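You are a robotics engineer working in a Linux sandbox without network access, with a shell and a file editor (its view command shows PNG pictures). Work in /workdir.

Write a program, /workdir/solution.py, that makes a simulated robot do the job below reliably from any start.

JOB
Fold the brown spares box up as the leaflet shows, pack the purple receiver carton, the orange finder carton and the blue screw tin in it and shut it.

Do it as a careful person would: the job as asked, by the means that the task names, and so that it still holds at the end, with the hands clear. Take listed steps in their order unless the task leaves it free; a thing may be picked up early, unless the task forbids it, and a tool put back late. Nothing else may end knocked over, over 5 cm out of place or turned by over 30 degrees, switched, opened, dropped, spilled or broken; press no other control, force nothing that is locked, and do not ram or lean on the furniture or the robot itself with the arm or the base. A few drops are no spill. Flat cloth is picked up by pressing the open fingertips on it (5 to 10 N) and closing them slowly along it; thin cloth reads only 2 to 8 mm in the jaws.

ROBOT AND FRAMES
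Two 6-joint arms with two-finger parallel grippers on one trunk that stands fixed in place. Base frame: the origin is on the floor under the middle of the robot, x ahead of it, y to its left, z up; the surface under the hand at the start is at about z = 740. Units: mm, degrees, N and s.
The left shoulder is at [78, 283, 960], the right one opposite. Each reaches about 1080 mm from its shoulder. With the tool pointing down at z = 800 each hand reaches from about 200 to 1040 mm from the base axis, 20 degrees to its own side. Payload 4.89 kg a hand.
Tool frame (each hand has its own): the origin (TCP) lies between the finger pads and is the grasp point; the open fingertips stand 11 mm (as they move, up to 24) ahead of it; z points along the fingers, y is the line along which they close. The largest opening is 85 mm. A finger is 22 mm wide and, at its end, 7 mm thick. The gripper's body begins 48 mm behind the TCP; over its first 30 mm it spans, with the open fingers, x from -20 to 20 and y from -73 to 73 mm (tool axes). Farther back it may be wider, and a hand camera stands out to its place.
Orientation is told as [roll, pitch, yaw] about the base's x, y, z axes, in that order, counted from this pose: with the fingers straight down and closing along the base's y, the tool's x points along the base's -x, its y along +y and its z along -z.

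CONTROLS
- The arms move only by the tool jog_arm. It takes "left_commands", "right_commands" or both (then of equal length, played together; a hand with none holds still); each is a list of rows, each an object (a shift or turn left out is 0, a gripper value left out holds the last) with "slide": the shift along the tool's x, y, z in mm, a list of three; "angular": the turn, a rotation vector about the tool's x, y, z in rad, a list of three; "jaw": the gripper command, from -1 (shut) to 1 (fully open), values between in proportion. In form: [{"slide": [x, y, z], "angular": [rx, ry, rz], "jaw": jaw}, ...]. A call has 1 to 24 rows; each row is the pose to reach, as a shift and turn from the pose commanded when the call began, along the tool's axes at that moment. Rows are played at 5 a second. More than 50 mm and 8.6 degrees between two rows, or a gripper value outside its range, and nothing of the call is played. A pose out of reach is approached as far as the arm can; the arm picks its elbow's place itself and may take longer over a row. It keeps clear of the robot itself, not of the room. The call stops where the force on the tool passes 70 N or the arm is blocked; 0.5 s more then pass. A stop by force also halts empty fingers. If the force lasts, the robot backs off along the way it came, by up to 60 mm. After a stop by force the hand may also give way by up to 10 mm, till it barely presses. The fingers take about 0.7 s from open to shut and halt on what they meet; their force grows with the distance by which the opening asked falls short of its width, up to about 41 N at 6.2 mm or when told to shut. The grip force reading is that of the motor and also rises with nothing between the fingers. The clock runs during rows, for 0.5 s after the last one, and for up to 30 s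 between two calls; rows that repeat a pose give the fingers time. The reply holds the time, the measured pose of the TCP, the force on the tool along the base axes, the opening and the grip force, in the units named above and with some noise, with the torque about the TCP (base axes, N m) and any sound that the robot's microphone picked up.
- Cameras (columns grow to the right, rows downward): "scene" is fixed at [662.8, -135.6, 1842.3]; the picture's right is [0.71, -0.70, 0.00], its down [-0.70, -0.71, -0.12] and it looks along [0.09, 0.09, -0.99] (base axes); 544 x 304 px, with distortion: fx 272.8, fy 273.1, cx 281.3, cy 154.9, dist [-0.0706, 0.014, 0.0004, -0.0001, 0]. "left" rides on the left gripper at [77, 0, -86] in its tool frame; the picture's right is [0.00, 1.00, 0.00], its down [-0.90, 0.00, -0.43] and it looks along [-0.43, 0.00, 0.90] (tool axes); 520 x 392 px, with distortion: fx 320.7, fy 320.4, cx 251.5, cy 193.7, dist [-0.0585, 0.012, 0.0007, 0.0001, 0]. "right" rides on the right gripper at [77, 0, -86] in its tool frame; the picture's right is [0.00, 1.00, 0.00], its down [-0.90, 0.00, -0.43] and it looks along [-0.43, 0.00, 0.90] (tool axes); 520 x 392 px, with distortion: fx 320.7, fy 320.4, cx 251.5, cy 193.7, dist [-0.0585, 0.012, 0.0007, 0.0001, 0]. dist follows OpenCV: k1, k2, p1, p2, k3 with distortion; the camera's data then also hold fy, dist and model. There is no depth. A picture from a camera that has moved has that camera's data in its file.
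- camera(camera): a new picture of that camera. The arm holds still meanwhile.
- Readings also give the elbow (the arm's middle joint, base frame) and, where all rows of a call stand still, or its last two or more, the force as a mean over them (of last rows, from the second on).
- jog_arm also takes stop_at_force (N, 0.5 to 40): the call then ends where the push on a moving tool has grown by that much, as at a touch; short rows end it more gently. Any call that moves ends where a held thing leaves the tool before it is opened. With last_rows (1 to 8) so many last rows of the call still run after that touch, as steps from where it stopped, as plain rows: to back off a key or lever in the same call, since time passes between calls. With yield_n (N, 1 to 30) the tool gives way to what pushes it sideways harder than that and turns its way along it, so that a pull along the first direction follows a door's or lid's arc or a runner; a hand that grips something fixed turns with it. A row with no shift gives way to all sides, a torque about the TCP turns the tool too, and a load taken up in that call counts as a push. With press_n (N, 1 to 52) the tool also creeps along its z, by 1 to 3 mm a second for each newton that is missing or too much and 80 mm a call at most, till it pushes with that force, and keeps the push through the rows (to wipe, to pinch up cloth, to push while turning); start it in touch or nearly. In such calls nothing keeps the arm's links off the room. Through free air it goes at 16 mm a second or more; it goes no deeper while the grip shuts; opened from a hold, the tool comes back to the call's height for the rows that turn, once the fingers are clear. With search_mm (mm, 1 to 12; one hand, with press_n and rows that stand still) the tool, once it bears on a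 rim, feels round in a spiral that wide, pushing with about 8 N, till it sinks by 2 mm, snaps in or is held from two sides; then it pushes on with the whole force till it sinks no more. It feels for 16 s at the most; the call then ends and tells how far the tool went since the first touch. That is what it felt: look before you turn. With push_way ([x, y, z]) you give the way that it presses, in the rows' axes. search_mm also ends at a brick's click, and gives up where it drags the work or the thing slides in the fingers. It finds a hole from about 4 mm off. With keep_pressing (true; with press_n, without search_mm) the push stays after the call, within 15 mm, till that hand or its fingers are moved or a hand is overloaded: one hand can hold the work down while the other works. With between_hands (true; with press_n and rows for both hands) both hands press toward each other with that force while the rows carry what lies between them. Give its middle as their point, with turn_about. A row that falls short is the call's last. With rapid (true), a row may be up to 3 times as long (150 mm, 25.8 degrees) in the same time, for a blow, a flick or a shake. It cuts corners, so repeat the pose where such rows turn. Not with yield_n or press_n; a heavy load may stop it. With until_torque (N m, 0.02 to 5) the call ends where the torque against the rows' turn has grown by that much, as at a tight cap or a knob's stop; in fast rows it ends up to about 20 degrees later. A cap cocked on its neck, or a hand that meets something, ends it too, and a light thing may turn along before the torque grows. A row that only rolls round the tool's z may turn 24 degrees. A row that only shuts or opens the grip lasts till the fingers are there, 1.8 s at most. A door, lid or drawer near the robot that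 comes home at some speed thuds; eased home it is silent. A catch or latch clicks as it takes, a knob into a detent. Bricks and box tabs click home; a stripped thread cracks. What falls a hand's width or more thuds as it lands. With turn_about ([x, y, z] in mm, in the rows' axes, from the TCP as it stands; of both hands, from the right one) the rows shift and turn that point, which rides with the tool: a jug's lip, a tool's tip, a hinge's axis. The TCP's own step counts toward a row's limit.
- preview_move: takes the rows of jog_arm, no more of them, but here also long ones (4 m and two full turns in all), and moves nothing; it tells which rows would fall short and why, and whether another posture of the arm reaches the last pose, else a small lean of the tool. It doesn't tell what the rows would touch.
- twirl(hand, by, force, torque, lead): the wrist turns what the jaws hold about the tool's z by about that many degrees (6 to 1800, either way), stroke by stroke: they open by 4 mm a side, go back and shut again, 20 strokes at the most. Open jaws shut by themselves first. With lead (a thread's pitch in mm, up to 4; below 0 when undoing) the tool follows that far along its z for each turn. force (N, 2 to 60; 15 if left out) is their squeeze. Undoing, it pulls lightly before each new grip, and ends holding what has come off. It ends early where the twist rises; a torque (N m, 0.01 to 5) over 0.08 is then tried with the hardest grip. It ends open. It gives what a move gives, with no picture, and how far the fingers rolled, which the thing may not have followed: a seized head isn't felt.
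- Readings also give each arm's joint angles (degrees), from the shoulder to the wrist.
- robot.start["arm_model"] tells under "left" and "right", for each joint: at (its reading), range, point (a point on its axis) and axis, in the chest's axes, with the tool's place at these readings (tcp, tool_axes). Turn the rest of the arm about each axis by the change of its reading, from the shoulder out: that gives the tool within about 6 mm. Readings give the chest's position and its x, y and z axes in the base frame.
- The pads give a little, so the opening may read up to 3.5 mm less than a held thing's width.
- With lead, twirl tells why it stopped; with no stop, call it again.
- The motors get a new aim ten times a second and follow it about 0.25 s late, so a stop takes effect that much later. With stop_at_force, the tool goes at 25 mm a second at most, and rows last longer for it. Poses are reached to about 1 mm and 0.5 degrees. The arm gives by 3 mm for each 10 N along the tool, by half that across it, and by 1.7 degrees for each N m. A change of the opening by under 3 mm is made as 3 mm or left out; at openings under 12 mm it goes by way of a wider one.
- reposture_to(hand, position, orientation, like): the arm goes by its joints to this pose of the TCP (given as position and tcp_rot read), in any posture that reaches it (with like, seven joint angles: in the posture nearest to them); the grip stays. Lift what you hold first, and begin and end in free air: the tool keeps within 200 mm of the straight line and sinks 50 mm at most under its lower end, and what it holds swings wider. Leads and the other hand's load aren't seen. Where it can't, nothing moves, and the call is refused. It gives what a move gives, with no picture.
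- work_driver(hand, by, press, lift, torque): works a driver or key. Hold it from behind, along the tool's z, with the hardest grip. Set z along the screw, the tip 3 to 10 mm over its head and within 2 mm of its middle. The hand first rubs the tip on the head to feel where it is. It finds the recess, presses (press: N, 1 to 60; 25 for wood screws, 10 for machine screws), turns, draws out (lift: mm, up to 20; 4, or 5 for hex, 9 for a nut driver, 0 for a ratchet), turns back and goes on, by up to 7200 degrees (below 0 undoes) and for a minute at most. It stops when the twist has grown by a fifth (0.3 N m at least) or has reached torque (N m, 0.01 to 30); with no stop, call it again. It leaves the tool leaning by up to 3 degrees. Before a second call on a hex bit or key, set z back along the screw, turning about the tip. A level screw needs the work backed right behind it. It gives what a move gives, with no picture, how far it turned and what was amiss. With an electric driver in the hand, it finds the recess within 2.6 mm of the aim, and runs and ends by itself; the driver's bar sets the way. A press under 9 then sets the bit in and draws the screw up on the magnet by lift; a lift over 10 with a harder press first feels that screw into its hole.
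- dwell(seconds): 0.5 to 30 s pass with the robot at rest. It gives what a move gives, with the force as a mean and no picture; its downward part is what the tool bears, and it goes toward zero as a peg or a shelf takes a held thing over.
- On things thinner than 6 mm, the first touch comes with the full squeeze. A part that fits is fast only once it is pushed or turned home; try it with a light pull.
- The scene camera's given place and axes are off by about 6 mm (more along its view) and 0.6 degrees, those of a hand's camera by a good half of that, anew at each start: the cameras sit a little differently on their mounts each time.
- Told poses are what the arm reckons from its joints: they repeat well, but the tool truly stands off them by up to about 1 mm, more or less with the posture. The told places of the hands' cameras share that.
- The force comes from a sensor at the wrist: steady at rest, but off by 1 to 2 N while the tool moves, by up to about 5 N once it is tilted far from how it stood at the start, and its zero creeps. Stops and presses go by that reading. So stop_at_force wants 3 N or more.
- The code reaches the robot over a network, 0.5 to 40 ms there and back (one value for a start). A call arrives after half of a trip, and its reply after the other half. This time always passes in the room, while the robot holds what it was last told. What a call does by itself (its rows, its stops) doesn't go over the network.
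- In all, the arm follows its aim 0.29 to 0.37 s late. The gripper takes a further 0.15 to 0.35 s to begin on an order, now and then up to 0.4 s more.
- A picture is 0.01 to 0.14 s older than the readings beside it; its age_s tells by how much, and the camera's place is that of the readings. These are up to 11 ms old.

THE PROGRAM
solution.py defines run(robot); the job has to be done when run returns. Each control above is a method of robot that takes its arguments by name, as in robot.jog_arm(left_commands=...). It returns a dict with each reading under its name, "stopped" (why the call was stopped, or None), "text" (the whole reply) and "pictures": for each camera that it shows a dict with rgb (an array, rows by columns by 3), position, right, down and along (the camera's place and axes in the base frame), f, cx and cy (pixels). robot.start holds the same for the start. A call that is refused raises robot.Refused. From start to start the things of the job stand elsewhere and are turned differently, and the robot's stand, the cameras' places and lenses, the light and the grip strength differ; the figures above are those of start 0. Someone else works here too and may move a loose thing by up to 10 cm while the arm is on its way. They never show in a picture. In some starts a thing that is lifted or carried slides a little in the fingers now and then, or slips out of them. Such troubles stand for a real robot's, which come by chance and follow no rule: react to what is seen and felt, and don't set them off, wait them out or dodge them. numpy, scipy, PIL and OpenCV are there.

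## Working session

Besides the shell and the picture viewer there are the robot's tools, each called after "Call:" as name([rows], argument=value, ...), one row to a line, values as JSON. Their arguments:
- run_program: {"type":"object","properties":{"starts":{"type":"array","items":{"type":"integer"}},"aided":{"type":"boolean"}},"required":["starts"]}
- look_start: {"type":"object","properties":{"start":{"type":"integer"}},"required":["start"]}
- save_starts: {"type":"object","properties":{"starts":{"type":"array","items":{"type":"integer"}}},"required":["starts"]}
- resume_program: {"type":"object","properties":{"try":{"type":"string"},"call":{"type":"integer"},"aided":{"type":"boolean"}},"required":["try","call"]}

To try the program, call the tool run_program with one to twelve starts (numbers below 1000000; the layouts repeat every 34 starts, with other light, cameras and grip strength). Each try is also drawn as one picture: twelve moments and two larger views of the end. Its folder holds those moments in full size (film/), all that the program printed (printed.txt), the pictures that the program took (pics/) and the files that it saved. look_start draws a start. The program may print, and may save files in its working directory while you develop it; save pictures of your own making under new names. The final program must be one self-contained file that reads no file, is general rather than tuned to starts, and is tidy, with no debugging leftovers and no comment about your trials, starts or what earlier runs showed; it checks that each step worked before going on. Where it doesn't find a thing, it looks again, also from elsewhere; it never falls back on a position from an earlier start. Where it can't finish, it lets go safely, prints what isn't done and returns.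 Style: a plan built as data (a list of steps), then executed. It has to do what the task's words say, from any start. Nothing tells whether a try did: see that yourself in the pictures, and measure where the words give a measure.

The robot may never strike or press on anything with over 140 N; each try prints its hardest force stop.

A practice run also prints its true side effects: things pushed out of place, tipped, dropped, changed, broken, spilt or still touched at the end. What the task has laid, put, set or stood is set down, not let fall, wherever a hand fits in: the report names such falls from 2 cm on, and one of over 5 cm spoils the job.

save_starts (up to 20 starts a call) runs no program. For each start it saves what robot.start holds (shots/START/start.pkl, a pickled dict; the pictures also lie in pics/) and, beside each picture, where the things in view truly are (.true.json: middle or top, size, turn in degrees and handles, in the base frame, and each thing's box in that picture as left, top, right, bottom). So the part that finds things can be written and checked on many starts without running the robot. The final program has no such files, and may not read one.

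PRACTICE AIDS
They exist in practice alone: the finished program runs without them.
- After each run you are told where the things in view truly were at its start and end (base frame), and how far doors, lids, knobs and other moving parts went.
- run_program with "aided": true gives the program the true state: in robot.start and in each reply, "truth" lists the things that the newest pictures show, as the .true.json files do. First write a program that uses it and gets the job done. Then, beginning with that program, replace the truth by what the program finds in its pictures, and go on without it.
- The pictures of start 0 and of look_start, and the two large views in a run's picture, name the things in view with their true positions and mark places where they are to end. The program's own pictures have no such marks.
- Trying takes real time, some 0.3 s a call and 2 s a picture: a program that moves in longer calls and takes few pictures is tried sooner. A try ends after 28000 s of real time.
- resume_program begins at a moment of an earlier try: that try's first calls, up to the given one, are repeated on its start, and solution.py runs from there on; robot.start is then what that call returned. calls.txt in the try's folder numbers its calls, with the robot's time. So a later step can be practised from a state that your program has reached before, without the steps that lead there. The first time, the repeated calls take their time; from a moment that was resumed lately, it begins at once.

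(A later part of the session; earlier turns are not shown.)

```bash
cd /workdir && ls && wc -l src/*.py && cat dev/mk.sh && cat dev/lg.sh && ls runs | tail -5
```

```text
__pycache__
dev
old
pics
runs
shots
showtrue.py
solution.py
src
start0
  288 src/10_geometry.py
  114 src/20_motion.py
  254 src/30_vision.py
  295 src/40_bench.py
  220 src/45_eyes.py
  648 src/60_steps.py
  142 src/70_plan.py
 1961 total
#!/bin/bash
# usage: dev/mk.sh [python statements...]   (RESUME=runs/NNN/state_X.pkl in the environment)
cd /workdir; cat src/*.py dev/aid.py > solution.py
for a in "$@"; do if [ -f "$a" ]; then cat "$a" >> solution.py; else echo "$a" >> solution.py; fi; done
if [ -n "$RESUME" ]; then python -c "
import base64,zlib,sys
print('RESUME =', [base64.b64encode(zlib.compress(open(f,'rb').read())).decode() for f in '$RESUME'.split()])" >> solution.py; fi
python -m py_compile solution.py && wc -l solution.py
#!/bin/bash
# usage: dev/lg.sh RUN...  (one line a step)
for R in "$@"; do for D in /workdir/runs/$R*; do echo "== $(basename $D)"; python - "$D/log.txt" <<'PY'
import sys,re
out=[];cur=''
for l in open(sys.argv[1]):
    l=l.rstrip()
    if l.startswith('['):
        m=re.match(r'\[(\d+) (\d+)s\] (.*?)( \(\'(\w).*)?$',l); cur='%s:%s%s'%(m[1],''.join(w[0] for w in m[3].split() if w!='the'),(m[5] or '').upper()); out.append(cur)
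    elif l.startswith('  ->'): out[-1]+=('' if 'True' in l else ' FAILED')+'('+','.join(re.findall(r'=(-?\d+)',l))+')'
    elif 'see#' in l:
        if 'BAD' in l: out.append('\n'+l.strip()[:120]+'\n')
    elif 'item#' in l:
        if 'None' in l: out.append('\n'+l.strip()[:90]+'\n')
    elif l.startswith('  moved'): out[-1]+='('+l[8:]+')'
    elif l.startswith('   !'):
        if 'held thing left' in l: out[-1]+='~'
        elif 'click' not in l: out.append('\n'+l.strip()[:150]+'\n')
    elif l.startswith('calib'): out.append(l[:16]+l[l.index(' d='):])
    else: out.append('\n'+l[:260]+'\n')
print(re.sub(r'\n\s*\n','\n',' '.join(out)).strip())
PY
done; done
067_start144
067_start146
067_start150
068_start138
069_start138
```

```bash
cd /workdir && cat src/70_plan.py && cat dev/aid.py
```

```text
# ---------------------------------------------------------------- the plan

ATTEMPTS = 5
PURPLE = Item('purple receiver carton', (62, 42, 18), hue=65)
ORANGE = Item('orange finder carton', (50, 36, 19), hue=-26, least=0.07)
TIN = Item('blue screw tin', (48, 48, 18), hue=116, round_=True)


def make_plan():
    """The stages in their order; the steps within a stage may be taken in any order."""
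    inner_wall = InnerWall()
    return [
        [side_wall(1), side_wall(-1)],
        [Ear(1, -1), Ear(1, 1), Ear(-1, 1), Ear(-1, -1)],
        [FrontWall()],
        [inner_wall],
        [Tabs(rests_on=inner_wall)],
        [BackWall()],
        [lid_wing(1), lid_wing(-1), lid_flap()],
        [SetLevel()],
        [Pack(PURPLE, -35, -12, yaw=0)],
        [Pack(ORANGE, 39, -12, yaw=0)],
        [Pack(TIN, 0, 42, yaw=90)],
        [Shut()],
    ]


def slide_box(bench, hand, grip, way):
    """Draws the box along a way: by a wall if the grip is a shut one, else with the open fingertips pressed on it."""
    arms, path, pinched = bench.arms, [grip.placed(frame) for frame in way], grip.opening == 0
    start = path[0].opened(36) if pinched else path[0]
    bench.let_go()
    bench.travel(hand, start.shifted(UP * 65), path)
    if pinched:
        if arms.touch(hand, start, 6):
            raise Trouble('the fingers come down on the wall')
        arms.glide(hand, *path[:1] * 4)
    else:
        arms.touch(hand, start.shifted(UP * -6))
        arms.press(hand, 15)
    for pose, frame in zip(path[1:], way[1:]):
        if pinched:
            arms.glide(hand, pose, step=14)
        else:
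            arms.press(hand, 15, [pose.at_height(arms.aim[hand].tip[2])], step=12)
        bench.state.update(x=frame.origin[0], y=frame.origin[1], yaw=frame.yaw)
    if pinched:
        arms.glide(hand, *[path[-1].opened(30)] * 4)
    arms.lift_off(hand, 70)


def move_box(bench, eyes, steps):
    """Slides the box to where the arms can do as many of the coming steps as possible, a flat one just far enough.

    Tells whether there is such a place."""
    walls = [s for s in SIGNS if bench.state[NAMED_SIDE[s] + ' side'] > 75]
    grips = [wall_grip(bench.state, s, facing) for s in walls for facing in SIGNS]
    if not walls:
        grips = [Pose(vec(0, y, CARD), leaning(level(x)), 60) for y in (60, 0, 130) for x in (0, 90, 180, 270)]
    state, demands = dict(bench.state), []
    for step in steps if walls else steps[:1]:
        demands.append(step.demand(bench, state))
        state.update(step.outcome)
    choice = next(filter(None, (bench.better_place(demands, grips, *search) for search in SEARCHES)), None)
    if not choice:
        return False
    try:
        slide_box(bench, *choice)
    except Trouble as trouble:
        print(f'move the box: {trouble}')
        bench.free_hands()
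    eyes.look(choice[0])
    return True


def choose(bench, eyes, stage, later):
    """The step of this stage that the arms can do best, with its option; the box is moved if there is none."""
    for _ in range(ATTEMPTS):
        demands = {step: step.demand(bench, bench.state) for step in stage}
        options = {step: bench.cast(demand) for step, demand in demands.items()}
        possible = [step for step in stage if options[step]]
        if possible:
            step = max(possible, key=lambda step: options[step][0])
            return step, demands[step], options[step]
        if not move_box(bench, eyes, stage + later):
            break
    raise Trouble('there is no place on the table where the arms can go on with the box')


def attempt(bench, eyes, step, demand, option):
    """Does a step once, and tells whether it worked."""
    _, hand, variant, key = option
    try:
        if (bench.holder, bench.hold_key) != (key and OTHER[hand], key):
            planned = dict(bench.state)
            bench.let_go()
            if key:
                bench.hold(OTHER[hand], key, demand.holds[key].placed(bench.box), demand.force)
            eyes.look(hand, step.target)
            if apart(bench.state, planned) > 12:
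                bench.let_go()
                return False
        step.perform(bench, eyes, hand, variant)
    except Trouble as trouble:
        print(f'{step.label}: {trouble}')
        bench.free_hands()
    return step.check(bench, eyes, hand)


def execute(bench, eyes, plan):
    """Works through the plan and strikes out each step once it is seen to be done."""
    failures = collections.Counter()
    while plan:
        step, demand, option = choose(bench, eyes, plan[0], sum(plan[1:], []))
        if attempt(bench, eyes, step, demand, option):
            print(f'done: {step.label}')
            plan[0].remove(step)
            if not plan[0]:
                plan.pop(0)
        else:
            failures[step] += 1
            if failures[step] == ATTEMPTS:
                raise Trouble(f'cannot {step.label}')
            if step.rests_on and not step.rests_on.worked(bench.state):
                plan.insert(0, [step.rests_on])
            elif failures[step] == ATTEMPTS - 2:
                move_box(bench, eyes, sum(plan, []))


def run(robot):
    bench, plan = Bench(robot), make_plan()
    eyes = Eyes(bench, [PURPLE, ORANGE, TIN])
    try:
        eyes.survey()
        execute(bench, eyes, plan)
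        print('The box is folded, packed and shut.')
    except (Trouble, robot.Refused) as trouble:
        print(f'Stopped: {trouble}. Not done: ' + '; '.join(step.label for stage in plan for step in stage))
    with contextlib.suppress(Trouble, robot.Refused):
        bench.free_hands()


# ---- development only
import base64, pickle, time, zlib
np.set_printoptions(precision=1, suppress=True, linewidth=200)
SHORT = {'front wall': 'front', 'wall top': 'top', 'inner wall': 'inner', 'back wall': 'back', 'lid flap': 'flap',
         'right lid wing': 'right wing', 'left lid wing': 'left wing', '': 'box'}
OVERRIDE, RESUME, STOP_AFTER, CALL0, TRACE_ANGLES = False, None, None, 0, True
def brief(n): return ''.join(w[0] for w in n.split()) if ' ' in n else n
class Spy:
    def __init__(s, robot):
        s._r = robot; s.shown = {}; s.bench = None; s.truth = {}; s.t = 0; s.start = robot.start; s.calls = CALL0; s.note(robot.start); s.dumps = []
    def note(s, r):
        s.t = r.get('time', s.t)
        for t in r.get('truth', []):
            n = t['name'].replace('brown spares box', '').strip()
            s.truth[SHORT.get(n, n)] = dict(t, time=s.t)
        odd = [l for l in r.get('text', '').split('\n') if l and not l.startswith(('time', 'left_', 'right_', 'chest', 'left joints', 'right joints'))]
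        odd = [l[:110] for l in odd if "stops so far" not in l and 'as the measured' not in l and 'pics/' not in l and 'as much as was asked' not in l and not l.startswith('stopped: the push on the tool grew')]
        if odd and 'time' in r and r is not s.start: s.log('   ! [%d]' % s.calls, odd[:3])
    def log(s, *a):
        with open('log.txt', 'a') as f: _print(*a, file=f)
    def __getattr__(s, name):
        f = getattr(s._r, name)
        if not callable(f) or isinstance(f, type): return f
        def call(**kw):
            r = f(**kw); s.calls += 1; s.note(r); s.last = r; s.trace(name, kw, r); return r
        return call
    def trace(s, name, kw, r):
        if 'left_position' not in r or s.bench is None: return
        b = s.bench; box = b.box; old = b.arms.reply; b.arms.reply = r; parts = []
        for h in HANDS:
            if h + '_commands' in kw or name == 'dwell' or h == b.holder:
                parts.append('%s%s tip%s F%s op%.1f/%.0f' % (h[0].upper(), len(kw.get(h + '_commands', ())), box.local(b.arms.measured(h).tip), b.arms.force(h) @ box.axes, r[h + '_opening'], r[h + '_grasp_force']))
        b.arms.reply = old
        with open('trace.txt', 'a') as f: _print(s.calls, '%.0fs' % s.t, *parts, *(k[:5] + '=%s' % v for k, v in kw.items() if 'commands' not in k and k != 'push_way'), 'STOP' if r.get('stopped') else '', s.angles() if 'truth' in r and TRACE_ANGLES else '', file=f)
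    def state(s):
        if 'box' not in s.truth: return None
        b = s.truth['box']
        a = math.degrees(math.asin(max(0, min(1, (b['centre'][2] - 741.5) / 76.5)))); a = a if a > 2 else 0
        c = np.array(b['centre']) - level(b['yaw'] + 90) * 76.5 * (1 - cosd(a))
        return {'x': c[0], 'y': c[1], 'yaw': b['yaw'], 'tilted': a > 10, 'tilt': a, **{n: t['now'] for n, t in s.truth.items() if 'now' in t and n in PANELS}}
    def angles(s):
        now = {n: round(a) for n, a in (s.state() or {}).items() if n in PANELS or n == 'tilt'}; old = s.shown; s.shown = now
        return ' '.join(brief(n) + '=%.0f' % a for n, a in sorted(now.items()) if abs(a - old.get(n, 0)) > 0.6)
    def all_angles(s):
        return ' '.join(brief(n) + '=%.0f' % a for n, a in sorted((s.state() or {}).items()) if n in PANELS and abs(a) > 0.6)

_picture, _measure, _choose, _attempt, _move_box, _calibrate, _find_item, _print = Eyes.picture, Eyes.measure, choose, attempt, move_box, Eyes.calibrate, Eyes.find_item, print
SPY = None
def print(*a):
    if not str(a[0]).startswith('done'): SPY.log(*a)
def picture(self, camera):
    p = _picture(self, camera); s = self.arms.robot
    data = dict(s.last['pictures'][camera]); data['rgb'] = cv2.imencode('.png', np.uint8(data['rgb'])[..., ::-1])[1]
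    p.dump = dict(n=len(s.dumps), call=s.calls, camera=camera, data=data, mount=self.mounts[camera].copy(), truth=s.state(),
                  poses={h: (q.tip, q.axes, q.opening) for h in HANDS for q in [self.arms.measured(h)]}, shoulder=self.arms.shoulder,
                  things={n: t for n, t in s.truth.items() if n not in PANELS}, state=dict(self.bench.state), uses=[])
    s.dumps.append(p.dump); return p
def errors(state, true, names):
    d = place_of(true).local(place_of(state).origin)
    return 'd=(%.1f %.1f %.1f)' % (d[0], d[1], wrap(state['yaw'] - true['yaw'])) + ''.join(' %s %.0f/%.0f' % (brief(n), state[n], true[n]) for n in PANELS if n in true and (n in names or abs(state[n] - true[n]) > 6))
def measure(self, p, scans, guesses=({},)):
    s = self.arms.robot; before = dict(self.bench.state); t = time.process_time(); ok = _measure(self, p, scans, guesses); true = s.state(); st = self.bench.state
    p.dump['uses'].append(('measure', before, scans, ok, dict(st), guesses))
    if true:
        bad = not ok or apart(st, true) > 6 or any(abs(st[n] - true[n]) > 12 for n in scans if n in true)
        s.log('  see#%d %s' % (p.dump['n'], p.camera[0]), 'ok' if ok else 'NO', errors(st, true, scans), '%.1fs' % (time.process_time() - t), 'BAD' if bad else '')
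        if OVERRIDE and bad and len(self.bench.fixtures) > 1:
            st.update({k: v for k, v in true.items() if k in scans or k not in PANELS}); return True
    return ok
def calibrate(self, overview):
    ok = _calibrate(self, overview); s = self.arms.robot
    s.log('calibrated', ok, *(c[0] + str(np.round(m * (10, 10, 10, 1, 1, 1, 10, 10)).astype(int)) for c, m in self.mounts.items()), '%.0fs' % time.process_time(), errors(self.bench.state, s.state(), ()) if s.state() else ''); return ok
def find_item(self, item, p, near=None, span=130):
    place = _find_item(self, item, p, near, span); s = self.arms.robot; t = s.truth.get(item.name)
    p.dump['uses'].append(('item', item.name, near, span, place))
    s.log('  item#%d' % p.dump['n'], item.name[:6], place and '%.0f %.0f %.0f' % (place['x'], place['y'], place['yaw']), t and 'true %s %.0f tilt %s' % (np.array(t['centre']), t['yaw'], t.get('tilt')))
    return place
def choose(bench, eyes, stage, later):
    s = bench.arms.robot
    saved = dict(state=bench.state, items={i.name: v for i, v in bench.items.items()}, fixtures={k: np.float16(v) for k, v in bench.fixtures.items()}, table=bench.table,
                 holder=bench.holder, hold_key=bench.hold_key, mounts=eyes.mounts, labels=[x.label for x in stage + later], call=s.calls, contents=bench.contents,
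                 aim={h: (q.tip, q.axes, q.opening) for h, q in bench.arms.aim.items()})
    pickle.dump(saved, open('state_%d.pkl' % s.calls, 'wb'))
    if STOP_AFTER and not any(STOP_AFTER in x.label for x in stage + later): raise Trouble('enough')
    return _choose(bench, eyes, stage, later)
def attempt(bench, eyes, step, demand, option):
    s = bench.arms.robot; s.log('[%d %.0fs] %s' % (s.calls, s.t, step.label), option[1:])
    ok = _attempt(bench, eyes, step, demand, option); s.log('  ->', ok, ' '.join(brief(n) + '=%.0f' % (s.state() or {}).get(n, 0) for n in {**step.outcome, **step.scans})); return ok
def move_box(bench, eyes, steps):
    s = bench.arms.robot; o = dict(bench.state); s.log('[%d %.0fs] move' % (s.calls, s.t)); ok = _move_box(bench, eyes, steps)
    s.log('  moved', *('%.0f' % (bench.state[k] - o[k]) for k in ('x', 'y', 'yaw'))); return ok
Eyes.picture, Eyes.measure, Eyes.calibrate, Eyes.find_item = picture, measure, calibrate, find_item
_init = Bench.__init__
def init(self, robot): _init(self, robot); robot.bench = self
Bench.__init__ = init
_run, _survey, _make_plan = run, Eyes.survey, make_plan
def run(robot):
    global SPY, make_plan, CALL0
    if RESUME:
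        saved = min((pickle.loads(zlib.decompress(base64.b64decode(r))) for r in RESUME), key=lambda v: sum(norm(Pose(*q).tcp - robot.start[h + '_position']) for h, q in v['aim'].items())); CALL0 = saved['call']
        saved['labels'] += ['fold the back wall up', 'set the box on its floor'] * ('stand the back wall up' in saved['labels'])
        make_plan = lambda: [st for st in ([x for x in stage if x.label in saved['labels']] for stage in _make_plan()) if st]
        def survey(self):
            b = self.bench; b.state.update(saved['state']); b.table, b.holder, b.hold_key = saved['table'], saved['holder'], saved['hold_key']
            b.fixtures = {k: np.float64(v) for k, v in saved['fixtures'].items()}; self.mounts = {c: np.r_[m, 0, 0][:8] for c, m in saved['mounts'].items()}
            b.items = {i: saved['items'][i.name] for i in self.items if i.name in saved['items']}
            b.contents = saved.get('contents', [])
            b.arms.aim = {h: Pose(*q) for h, q in saved['aim'].items()}
        Eyes.survey = survey
    SPY = Spy(robot)
    try: _run(SPY)
    except Exception:
        import traceback; print(traceback.format_exc()[-1500:])
    finally:
        pickle.dump(SPY.dumps, open('dumps.pkl', 'wb')); print('end: %d calls %.0fs cpu %.0fs' % (SPY.calls, SPY.t, time.process_time()), SPY.all_angles())
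```

```bash
cd /workdir && dev/mk.sh "OVERRIDE=False"
```

```text
2079 solution.py
```

Call:
run_program(starts=[137,141,151,166], aided=true)

```text
start 137: the program ran to its end; ended at 749 s after 356 calls; force stops 0; side effects: none; picture: runs/070_start137/film.png
truly, at the start (base frame, mm): brown spares box middle [782.0, 115.0, 741.0], turned 171.0 degrees; purple receiver carton middle [712.0, 402.0, 749.0], turned -167.0 degrees; brown spares box inside top [781.0, 113.0, 743.0], turned 171.0 degrees; orange finder carton middle [806.0, 437.0, 749.0], turned 35.0 degrees; blue screw tin middle [969.0, -304.0, 749.0], turned 26.0 degrees; brown spares box right lid wing middle [650.0, -65.0, 741.0], turned to 0.0 degrees (shut 90.0, open 0.0); brown spares box right front ear middle [689.0, 234.0, 741.0], turned to -0.0 degrees (shut 90.0, open 0.0); brown spares box lid flap middle [735.0, -168.0, 741.0], turned to 0.0 degrees (shut 90.0, open 0.0); brown spares box right side middle [672.0, 133.0, 741.0], turned to 0.0 degrees (shut 90.0, open 0.0); brown spares box lid middle [750.0, -79.0, 741.0], turned to 0.0 degrees (shut 90.0, open 0.0); brown spares box right back ear middle [656.0, 34.0, 741.0], turned to 0.0 degrees (shut 90.0, open 0.0); brown spares box wall top middle [802.0, 242.0, 741.0], turned to -0.0 degrees (shut 90.0, open 0.0); brown spares box inner wall middle [807.0, 268.0, 741.0], turned to 0.0 degrees (shut 90.0, open 0.0); brown spares box front wall middle [798.0, 215.0, 741.0], turned to -0.0 degrees (shut 90.0, open 0.0); brown spares box back wall middle [765.0, 16.0, 741.0], turned to -0.0 degrees (shut 90.0, open 0.0); brown spares box left lid wing middle [848.0, -98.0, 741.0], turned to 0.0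 degrees (shut 90.0, open 0.0)
truly, at the end (base frame, mm): brown spares box middle [741.0, 56.0, 742.0], turned -172.0 degrees; purple receiver carton middle [712.0, 402.0, 749.0], turned -167.0 degrees; brown spares box inside top [741.0, 54.0, 743.0], turned -172.0 degrees; orange finder carton middle [806.0, 437.0, 749.0], turned 35.0 degrees; blue screw tin middle [969.0, -304.0, 749.0], turned 26.0 degrees; brown spares box right back ear middle [692.0, -28.0, 766.0], turned to 83.9 degrees (shut 90.0, open 0.0); brown spares box left back ear middle [810.0, -11.0, 765.0], turned to 84.2 degrees (shut 90.0, open 0.0); brown spares box right side middle [655.0, 44.0, 766.0], turned to 89.7 degrees (shut 90.0, open 0.0); brown spares box back wall middle [755.0, -44.0, 742.0], turned to -0.0 degrees (shut 90.0, open 0.0); brown spares box left side middle [826.0, 67.0, 766.0], turned to 90.7 degrees (shut 90.0, open 0.0); brown spares box inner wall middle [730.0, 138.0, 793.0], turned to 72.0 degrees (shut 90.0, open 0.0); brown spares box right front ear middle [674.0, 122.0, 766.0], turned to 87.2 degrees (shut 90.0, open 0.0); brown spares box left front ear middle [787.0, 137.0, 765.0], turned to 87.9 degrees (shut 90.0, open 0.0); brown spares box front wall middle [729.0, 146.0, 761.0], turned to 52.2 degrees (shut 90.0, open 0.0); brown spares box wall top middle [727.0, 161.0, 783.0], turned to 38.8 degrees (shut 90.0, open 0.0); brown spares box lid middle [768.0, -139.0, 741.0], turned to 0.0 degrees (shut 90.0, open 0.0)
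truly, parts that move: brown spares box right lid wing turns from 90 (shut) to 0 (open) degrees: 0 at the start, 0 to 0 on the way, 0 at the end; brown spares box right front ear turns from 90 (shut) to 0 (open) degrees: -0 at the start, -62.1 to 167.2 on the way, 87.2 at the end; brown spares box lid flap turns from 90 (shut) to 0 (open) degrees: 0 at the start, 0 to 0 on the way, 0 at the end; brown spares box right side turns from 90 (shut) to 0 (open) degrees: 0 at the start, 0 to 155.6 on the way, 89.7 at the end; brown spares box lid turns from 90 (shut) to 0 (open) degrees: 0 at the start, -0.2 to 0.1 on the way, 0 at the end; brown spares box right back ear turns from 90 (shut) to 0 (open) degrees: 0 at the start, -62.1 to 165.1 on the way, 83.9 at the end; brown spares box wall top turns from 90 (shut) to 0 (open) degrees: -0 at the start, -0 to 72.5 on the way, 38.8 at the end; brown spares box inner wall turns from 90 (shut) to 0 (open) degrees: 0 at the start, 0 to 121.1 on the way, 72 at the end

start 141: the program ran to its end; ended at 803 s after 345 calls; force stops 0; side effects: none; picture: runs/070_start141/film.png
truly, at the start (base frame, mm): brown spares box middle [767.0, 51.0, 741.0], turned 127.0 degrees; purple receiver carton middle [423.0, 151.0, 749.0], turned 180.0 degrees; brown spares box inside top [765.0, 50.0, 743.0], turned 127.0 degrees; orange finder carton middle [433.0, 35.0, 749.0], turned -100.0 degrees; blue screw tin middle [994.0, -7.0, 749.0], turned 140.0 degrees; leaflet middle [688.0, 402.0, 873.0], turned -17.0 degrees; brown spares box left lid wing middle [669.0, -149.0, 741.0], turned to 0.0 degrees (shut 90.0, open 0.0); brown spares box left back ear middle [754.0, -97.0, 741.0], turned to 0.0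 degrees (shut 90.0, open 0.0); brown spares box lid flap middle [538.0, -123.0, 741.0], turned to 0.0 degrees (shut 90.0, open 0.0); brown spares box lid middle [611.0, -68.0, 741.0], turned to -0.0 degrees (shut 90.0, open 0.0); brown spares box back wall middle [686.0, -10.0, 741.0], turned to -0.0 degrees (shut 90.0, open 0.0); brown spares box left side middle [834.0, -37.0, 741.0], turned to 0.0 degrees (shut 90.0, open 0.0); brown spares box right side middle [699.0, 139.0, 741.0], turned to -0.0 degrees (shut 90.0, open 0.0); brown spares box right back ear middle [620.0, 78.0, 741.0], turned to 0.0 degrees (shut 90.0, open 0.0); brown spares box right front ear middle [781.0, 201.0, 741.0], turned to -0.0 degrees (shut 90.0, open 0.0); brown spares box right lid wing middle [547.0, 10.0, 741.0], turned to 0.0 degrees (shut 90.0, open 0.0)
truly, at the end (base frame, mm): brown spares box middle [663.0, 120.0, 741.0], turned -135.0 degrees; purple receiver carton middle [423.0, 151.0, 749.0], turned 180.0 degrees; brown spares box inside top [664.0, 119.0, 743.0], turned -135.0 degrees; orange finder carton middle [433.0, 35.0, 749.0], turned -100.0 degrees; blue screw tin middle [994.0, -7.0, 749.0], turned 140.0 degrees; brown spares box right back ear middle [676.0, 23.0, 765.0], turned to 81.3 degrees (shut 90.0, open 0.0); brown spares box right side middle [602.0, 58.0, 766.0], turned to 90.4 degrees (shut 90.0, open 0.0); brown spares box wall top middle [611.0, 172.0, 790.0], turned to 89.0 degrees (shut 90.0, open 0.0); brown spares box right lid wing middle [743.0, -71.0, 789.0], turned to 96.1 degrees (shut 90.0, open 0.0); brown spares box inner wall middle [613.0, 169.0, 766.0], turned to 90.1 degrees (shut 90.0, open 0.0); brown spares box left back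 ear middle [760.0, 109.0, 766.0], turned to 82.9 degrees (shut 90.0, open 0.0); brown spares box front wall middle [608.0, 174.0, 766.0], turned to 89.4 degrees (shut 90.0, open 0.0); brown spares box back wall middle [734.0, 50.0, 747.0], turned to 14.2 degrees (shut 90.0, open 0.0); brown spares box left side middle [724.0, 182.0, 766.0], turned to 89.3 degrees (shut 90.0, open 0.0); brown spares box lid middle [800.0, -15.0, 771.0], turned to -0.2 degrees (shut 90.0, open 0.0); brown spares box lid flap middle [854.0, -68.0, 806.0], turned to 58.2 degrees (shut 90.0, open 0.0)
truly, parts that move: brown spares box left lid wing turns from 90 (shut) to 0 (open) degrees: 0 at the start, 0 to 0.4 on the way, 0.4 at the end; brown spares box left back ear turns from 90 (shut) to 0 (open) degrees: 0 at the start, -63.5 to 163 on the way, 82.9 at the end; brown spares box lid flap turns from 90 (shut) to 0 (open) degrees: 0 at the start, 0 to 110 on the way, 58.2 at the end; brown spares box lid turns from 90 (shut) to 0 (open) degrees: -0 at the start, -0.7 to 0.3 on the way, -0.2 at the end; brown spares box back wall turns from 90 (shut) to 0 (open) degrees: -0 at the start, -0 to 42.6 on the way, 14.2 at the end; brown spares box left side turns from 90 (shut) to 0 (open) degrees: 0 at the start, 0 to 156 on the way, 89.3 at the end; brown spares box right side turns from 90 (shut) to 0 (open) degrees: -0 at the start, -0 to 155.1 on the way, 90.4 at the end; brown spares box right back ear turns from 90 (shut) to 0 (open) degrees: 0 at the start, -60.6 to 159.1 on the way, 81.3 at the end

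start 151: the program ran to its end; ended at 1034 s after 443 calls; force stops 0; side effects: none; picture: runs/070_start151/film.png
truly, at the start (base frame, mm): brown spares box middle [825.0, 254.0, 741.0], turned -167.0 degrees; purple receiver carton middle [774.0, 500.0, 749.0], turned -65.0 degrees; brown spares box inside top [825.0, 253.0, 743.0], turned -167.0 degrees; orange finder carton middle [1021.0, 427.0, 749.0], turned -177.0 degrees; blue screw tin middle [774.0, -284.0, 749.0], turned 174.0 degrees; brown spares box right front ear middle [693.0, 328.0, 741.0], turned to -0.0 degrees (shut 90.0, open 0.0); brown spares box inner wall middle [789.0, 405.0, 741.0], turned to 0.0 degrees (shut 90.0, open 0.0); brown spares box wall top middle [795.0, 379.0, 741.0], turned to -0.0 degrees (shut 90.0, open 0.0); brown spares box right side middle [717.0, 229.0, 741.0], turned to 0.0 degrees (shut 90.0, open 0.0); brown spares box front wall middle [801.0, 352.0, 741.0], turned to -0.0 degrees (shut 90.0, open 0.0); brown spares box right lid wing middle [773.0, 37.0, 741.0], turned to 0.0 degrees (shut 90.0, open 0.0); brown spares box right back ear middle [740.0, 131.0, 741.0], turned to 0.0 degrees (shut 90.0, open 0.0); brown spares box left front ear middle [908.0, 380.0, 741.0], turned to -0.0 degrees (shut 90.0, open 0.0)
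truly, at the end (base frame, mm): brown spares box middle [759.0, 192.0, 741.0], turned 168.0 degrees; purple receiver carton middle [795.0, 195.0, 752.0], turned -12.0 degrees; brown spares box inside top [759.0, 190.0, 743.0], turned 168.0 degrees; orange finder carton middle [725.0, 210.0, 752.0], turned 168.0 degrees; brown spares box right lid wing middle [680.0, 205.0, 771.0], turned to 95.2 degrees (shut 90.0, open 0.0); brown spares box right side middle [674.0, 210.0, 766.0], turned to 89.4 degrees (shut 90.0, open 0.0); brown spares box wall top middle [775.0, 264.0, 789.0], turned to 92.1 degrees (shut 90.0, open 0.0); brown spares box lid middle [758.0, 185.0, 789.0], turned to 93.0 degrees (shut 90.0, open 0.0); brown spares box right back ear middle [685.0, 133.0, 766.0], turned to 89.4 degrees (shut 90.0, open 0.0); brown spares box lid flap middle [773.0, 255.0, 769.0], turned to 86.7 degrees (shut 90.0, open 0.0); brown spares box inner wall middle [774.0, 260.0, 766.0], turned to 87.0 degrees (shut 90.0, open 0.0); brown spares box front wall middle [776.0, 267.0, 766.0], turned to 89.4 degrees (shut 90.0, open 0.0); brown spares box back wall middle [742.0, 116.0, 766.0], turned to 87.4 degrees (shut 90.0, open 0.0); brown spares box left lid wing middle [836.0, 170.0, 771.0], turned to 96.3 degrees (shut 90.0, open 0.0); brown spares box left back ear middle [802.0, 107.0, 766.0], turned to 89.4 degrees (shut 90.0, open 0.0); brown spares box left side middle [844.0, 173.0, 766.0], turned to 89.7 degrees (shut 90.0, open 0.0)
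truly, parts that move: brown spares box right front ear turns from 90 (shut) to 0 (open) degrees: -0 at the start, -55.7 to 161.8 on the way, 89.6 at the end; brown spares box inner wall turns from 90 (shut) to 0 (open) degrees: 0 at the start, 0 to 104.2 on the way, 87 at the end; brown spares box wall top turns from 90 (shut) to 0 (open) degrees: -0 at the start, -0 to 97.6 on the way, 92.1 at the end; brown spares box right side turns from 90 (shut) to 0 (open) degrees: 0 at the start, 0 to 153.6 on the way, 89.4 at the end; brown spares box front wall turns from 90 (shut) to 0 (open) degrees: -0 at the start, -0.1 to 91.3 on the way, 89.4 at the end; brown spares box right lid wing turns from 90 (shut) to 0 (open) degrees: 0 at the start, 0 to 161.8 on the way, 95.2 at the end; brown spares box right back ear turns from 90 (shut) to 0 (open) degrees: 0 at the start, -55.6 to 162.4 on the way, 89.4 at the end; brown spares box left front ear turns from 90 (shut) to 0 (open) degrees: -0 at the start, -65.7 to 165.4 on the way, 89.6 at the end

start 166: the program ran to its end; ended at 972 s after 430 calls; force stops 0; side effects: none; picture: runs/070_start166/film.png
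truly, at the start (base frame, mm): brown spares box middle [736.0, 30.0, 741.0], turned 117.0 degrees; purple receiver carton middle [341.0, 132.0, 749.0], turned -87.0 degrees; brown spares box inside top [735.0, 29.0, 743.0], turned 117.0 degrees; orange finder carton middle [286.0, -68.0, 749.0], turned -114.0 degrees; blue screw tin middle [951.0, 54.0, 749.0], turned 67.0 degrees; leaflet middle [717.0, 348.0, 873.0], turned 17.0 degrees; brown spares box left lid wing middle [603.0, -149.0, 741.0], turned to 0.0 degrees (shut 90.0, open 0.0); brown spares box lid flap middle [480.0, -99.0, 741.0], turned to 0.0 degrees (shut 90.0, open 0.0); brown spares box lid middle [561.0, -58.0, 741.0], turned to -0.0 degrees (shut 90.0, open 0.0); brown spares box left back ear middle [696.0, -114.0, 741.0], turned to 0.0 degrees (shut 90.0, open 0.0); brown spares box back wall middle [646.0, -16.0, 741.0], turned to -0.0 degrees (shut 90.0, open 0.0); brown spares box right lid wing middle [513.0, 30.0, 741.0], turned to 0.0 degrees (shut 90.0, open 0.0); brown spares box right side middle [687.0, 129.0, 741.0], turned to -0.0 degrees (shut 90.0, open 0.0); brown spares box right back ear middle [597.0, 83.0, 741.0], turned to 0.0 degrees (shut 90.0, open 0.0); brown spares box left side middle [786.0, -69.0, 741.0], turned to 0.0 degrees (shut 90.0, open 0.0); brown spares box right front ear middle [778.0, 174.0, 741.0], turned to -0.0 degrees (shut 90.0, open 0.0)
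truly, at the end (base frame, mm): brown spares box middle [646.0, 92.0, 741.0], turned 118.0 degrees; purple receiver carton middle [675.0, 66.0, 752.0], turned -62.0 degrees; brown spares box inside top [644.0, 91.0, 743.0], turned 118.0 degrees; orange finder carton middle [638.0, 132.0, 752.0], turned -62.0 degrees; blue screw tin middle [609.0, 72.0, 752.0], turned 95.0 degrees; brown spares box left lid wing middle [680.0, 19.0, 770.0], turned to 97.1 degrees (shut 90.0, open 0.0); brown spares box left side middle [687.0, 15.0, 766.0], turned to 89.6 degrees (shut 90.0, open 0.0); brown spares box wall top middle [710.0, 127.0, 790.0], turned to 90.2 degrees (shut 90.0, open 0.0); brown spares box lid middle [640.0, 88.0, 788.0], turned to 93.7 degrees (shut 90.0, open 0.0); brown spares box left back ear middle [609.0, 4.0, 766.0], turned to 89.4 degrees (shut 90.0, open 0.0); brown spares box lid flap middle [703.0, 123.0, 767.0], turned to 85.9 degrees (shut 90.0, open 0.0); brown spares box inner wall middle [707.0, 125.0, 766.0], turned to 89.0 degrees (shut 90.0, open 0.0); brown spares box front wall middle [713.0, 128.0, 766.0], turned to 89.4 degrees (shut 90.0, open 0.0); brown spares box right back ear middle [553.0, 109.0, 766.0], turned to 89.4 degrees (shut 90.0, open 0.0); brown spares box right lid wing middle [604.0, 160.0, 770.0], turned to 96.3 degrees (shut 90.0, open 0.0); brown spares box right side middle [605.0, 168.0, 766.0], turned to 89.4 degrees (shut 90.0, open 0.0)
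truly, parts that move: brown spares box left lid wing turns from 90 (shut) to 0 (open) degrees: 0 at the start, 0 to 164.8 on the way, 97.1 at the end; brown spares box lid flap turns from 90 (shut) to 0 (open) degrees: 0 at the start, 0 to 105.3 on the way, 85.9 at the end; brown spares box lid turns from 90 (shut) to 0 (open) degrees: -0 at the start, -0.3 to 93.7 on the way, 93.7 at the end; brown spares box left back ear turns from 90 (shut) to 0 (open) degrees: 0 at the start, -65.1 to 159.5 on the way, 89.4 at the end; brown spares box back wall turns from 90 (shut) to 0 (open) degrees: -0 at the start, -1 to 90.5 on the way, 87.5 at the end; brown spares box right lid wing turns from 90 (shut) to 0 (open) degrees: 0 at the start, 0 to 163.6 on the way, 96.3 at the end; brown spares box right side turns from 90 (shut) to 0 (open) degrees: -0 at the start, -0 to 155.8 on the way, 89.4 at the end; brown spares box right back ear turns from 90 (shut) to 0 (open) degrees: 0 at the start, -62.6 to 162.4 on the way, 89.4 at the end
```

```bash
cd /workdir && dev/lg.sh 070
```

```text
== 070_start137
calibrated True  d=(-0.2 -1.3 -0.4) 35:frsuL(93,-34,-34) 59:m(-30 -0 -315) 74:flsuL(93,-35,-35) 100:tlfeiL(81,86) 106:trbeiR(84,84) 124:trfeiL(85,84) 141:tlbeiL(84,83) 157:sfwuL 
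see#22 l ok d=(-0.1 -1.0 -0.2) front 45/48 top 60/36 inner 18/40 1.0s BAD
(48,36,40) 181:riwiL~ 
see#23 l ok d=(-4.0 -26.3 -0.1) front 86/51 top 79/39 inner 100/64 0.6s BAD
(51,39,64) 203:pthL FAILED(51,39,64) 209:pthL FAILED(48,39,64) 218:riwiL 
see#27 l ok d=(-1.4 -8.0 0.1) front 61/52 top 80/39 inner 100/69 lfe 81/88 0.5s BAD
 FAILED(52,39,69) 247:riwiL 
see#28 l ok d=(-0.6 -6.4 0.2) front 59/52 top 80/38 inner 100/71 lfe 81/88 0.5s BAD
 FAILED(52,38,71) 268:riwiL 
see#29 l ok d=(-0.6 -7.5 0.3) front 60/52 top 80/38 inner 100/72 lfe 81/88 0.5s BAD
 FAILED(52,38,72) 289:m 
see#30 l ok d=(-1.2 -7.5 -0.7) front 61/52 top 52/38 inner 55/72 lfe 81/88 0.2s BAD
(1 -61 -30) 303:riwiL FAILED(52,39,72) 333:riwiL FAILED(52,39,72) 
Stopped: cannot roll the inner wall in. Not done: roll the inner wall in; press the tabs home; fold the back wall up; fold the right wing up; fold the left wing up; fold the flap up; set the box on its floor; pack the purple receiver carton; pack the orange fi
end: 356 calls 749s cpu 39s front=52 inner=72 lbe=84 lfe=88 ls=91 rbe=84 rfe=87 rs=90 top=39
== 070_start141
calibrated True  d=(-0.5 -0.0 0.4) 34:frsuL(93,-34,-34) 58:flsuR(93,-35,-36) 85:trfeiL(80,86) 103:tlbeiR(83,85) 120:trbeiL(81,86) 137:m(-87 27 -255) 157:tlfeiL(86,85) 171:sfwuL 
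see#23 l ok d=(1.2 0.9 0.5) front 52/54 top 52/38 inner 6/19 rs 89/82 lfe 93/86 1.4s BAD
(54,38,19) 195:riwiL~(90,78,100) 217:pthL(89,91,88) 232:fbwuL(43,1) 248:m(-30 60 -15) 261:ffuR 
! [264] ['the left forearm leant on something, up to 47 N']
! [265] ['the left forearm leant on something, up to 49 N']
! [266] ['the left forearm leant on something, up to 52 N']
! [267] ['the left forearm leant on something, up to 52 N']
! [268] ['the left forearm leant on something, up to 50 N']
! [270] ['the left forearm leant on something, up to 49 N']
 FAILED(0) 271:ffuR(58) 297:frwuR(96) 323:m 
see#35 l NO d=(21.0 -18.8 0.4) front 101/89 back 36/14 rfe 81/90 ls 99/89 0.9s BAD
see#36 l NO d=(21.0 -18.8 0.4) front 101/89 back 36/14 rfe 81/90 ls 99/89 0.9s BAD
see#38 l NO d=(-2.1 -8.1 -5.0) front 101/89 back 36/14 rfe 81/90 ls 99/89 1.0s BAD
Stopped: the box is not where and as it should be. Not done: fold the left wing up; set the box on its floor; pack the purple receiver carton; pack the orange finder carton; pack the blue screw tin; shut the lid
end: 345 calls 803s cpu 40s back=14 flap=58 front=89 inner=90 lbe=83 lfe=90 ls=89 rbe=81 rfe=90 rs=90 rw=96 top=89
== 070_start151
calibrated True  d=(0.9 0.8 0.6) 
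item#0 orange None true [1021.  427.  749.] -177 tilt 0
 35:m~(-27 -2 -360) 44:flsuL(94,-37,-37) 68:frsuR(92,-30,-30) 96:tlfeiL(84,85) 112:trfeiL(86,82) 128:tlbeiL(81,87) 146:trbeiR(83,86) 165:sfwuL(52,46,19) 190:riwiL(90,81,98) 212:pthL(89,91,88) 227:fbwuL(42,1) 243:frwuR(96) 268:ffuR(57) 296:m(-29 -58 331) 310:flwuR(97) 334:sboifL(0,40) 350:pprcL() 364:pofcL 
item#40 orange None true [1021.  427.  749.] -177 tilt 0
pack the orange finder carton: the orange finder carton is not where it was
item#41 orange None true [1021.  427.  749.] -177 tilt 0
item#42 orange None true [1021.  427.  749.] -177 tilt 0
 FAILED() 376:pofcL() 390:pbstR() 406:slR(87,93,87,96,95) 
The box is folded, packed and shut.
end: 443 calls 1034s cpu 41s back=87 flap=87 front=89 inner=87 lbe=89 lfe=90 ls=90 lw=96 lid=93 rbe=89 rfe=90 rs=89 rw=95 top=92
== 070_start166
calibrated True  d=(-0.3 -1.1 -0.4) 32:flsuR(94,-36,-36) 56:m(-30 -59 -30) 70:frsuL(93,-35,-35) 95:trbeiL(83,87) 101:trfeiL(82,86) 117:tlbeiR 
see#17 r NO d=(1.8 -2.7 0.0) 0.1s BAD
see#19 r NO d=(0.4 -0.8 -0.0) ls 90/87 lbe 82/81 0.3s BAD
(81,87) 139:tlfeiR 
see#21 r NO d=(-0.6 -1.1 -0.2) 0.2s BAD
(80,87) 159:m(-61 90 30) 173:sfwuL(52,43,18) 196:riwiL(90,80,99) 217:pthR(89,95,84) 233:fbwuL(42,1) 248:frwuL(97) 274:ffuL(55) 299:m(-1 31 0) 312:flwuR(98) 334:sboifL(0,40) 349:pprcR() 365:pofcR() 380:pbstL() 396:slR(88,94,86,97,96) 
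The box is folded, packed and shut.
end: 430 calls 972s cpu 50s back=88 flap=86 front=89 inner=89 lbe=89 lfe=90 ls=90 lw=97 lid=94 rbe=89 rfe=90 rs=89 rw=96 top=90
```

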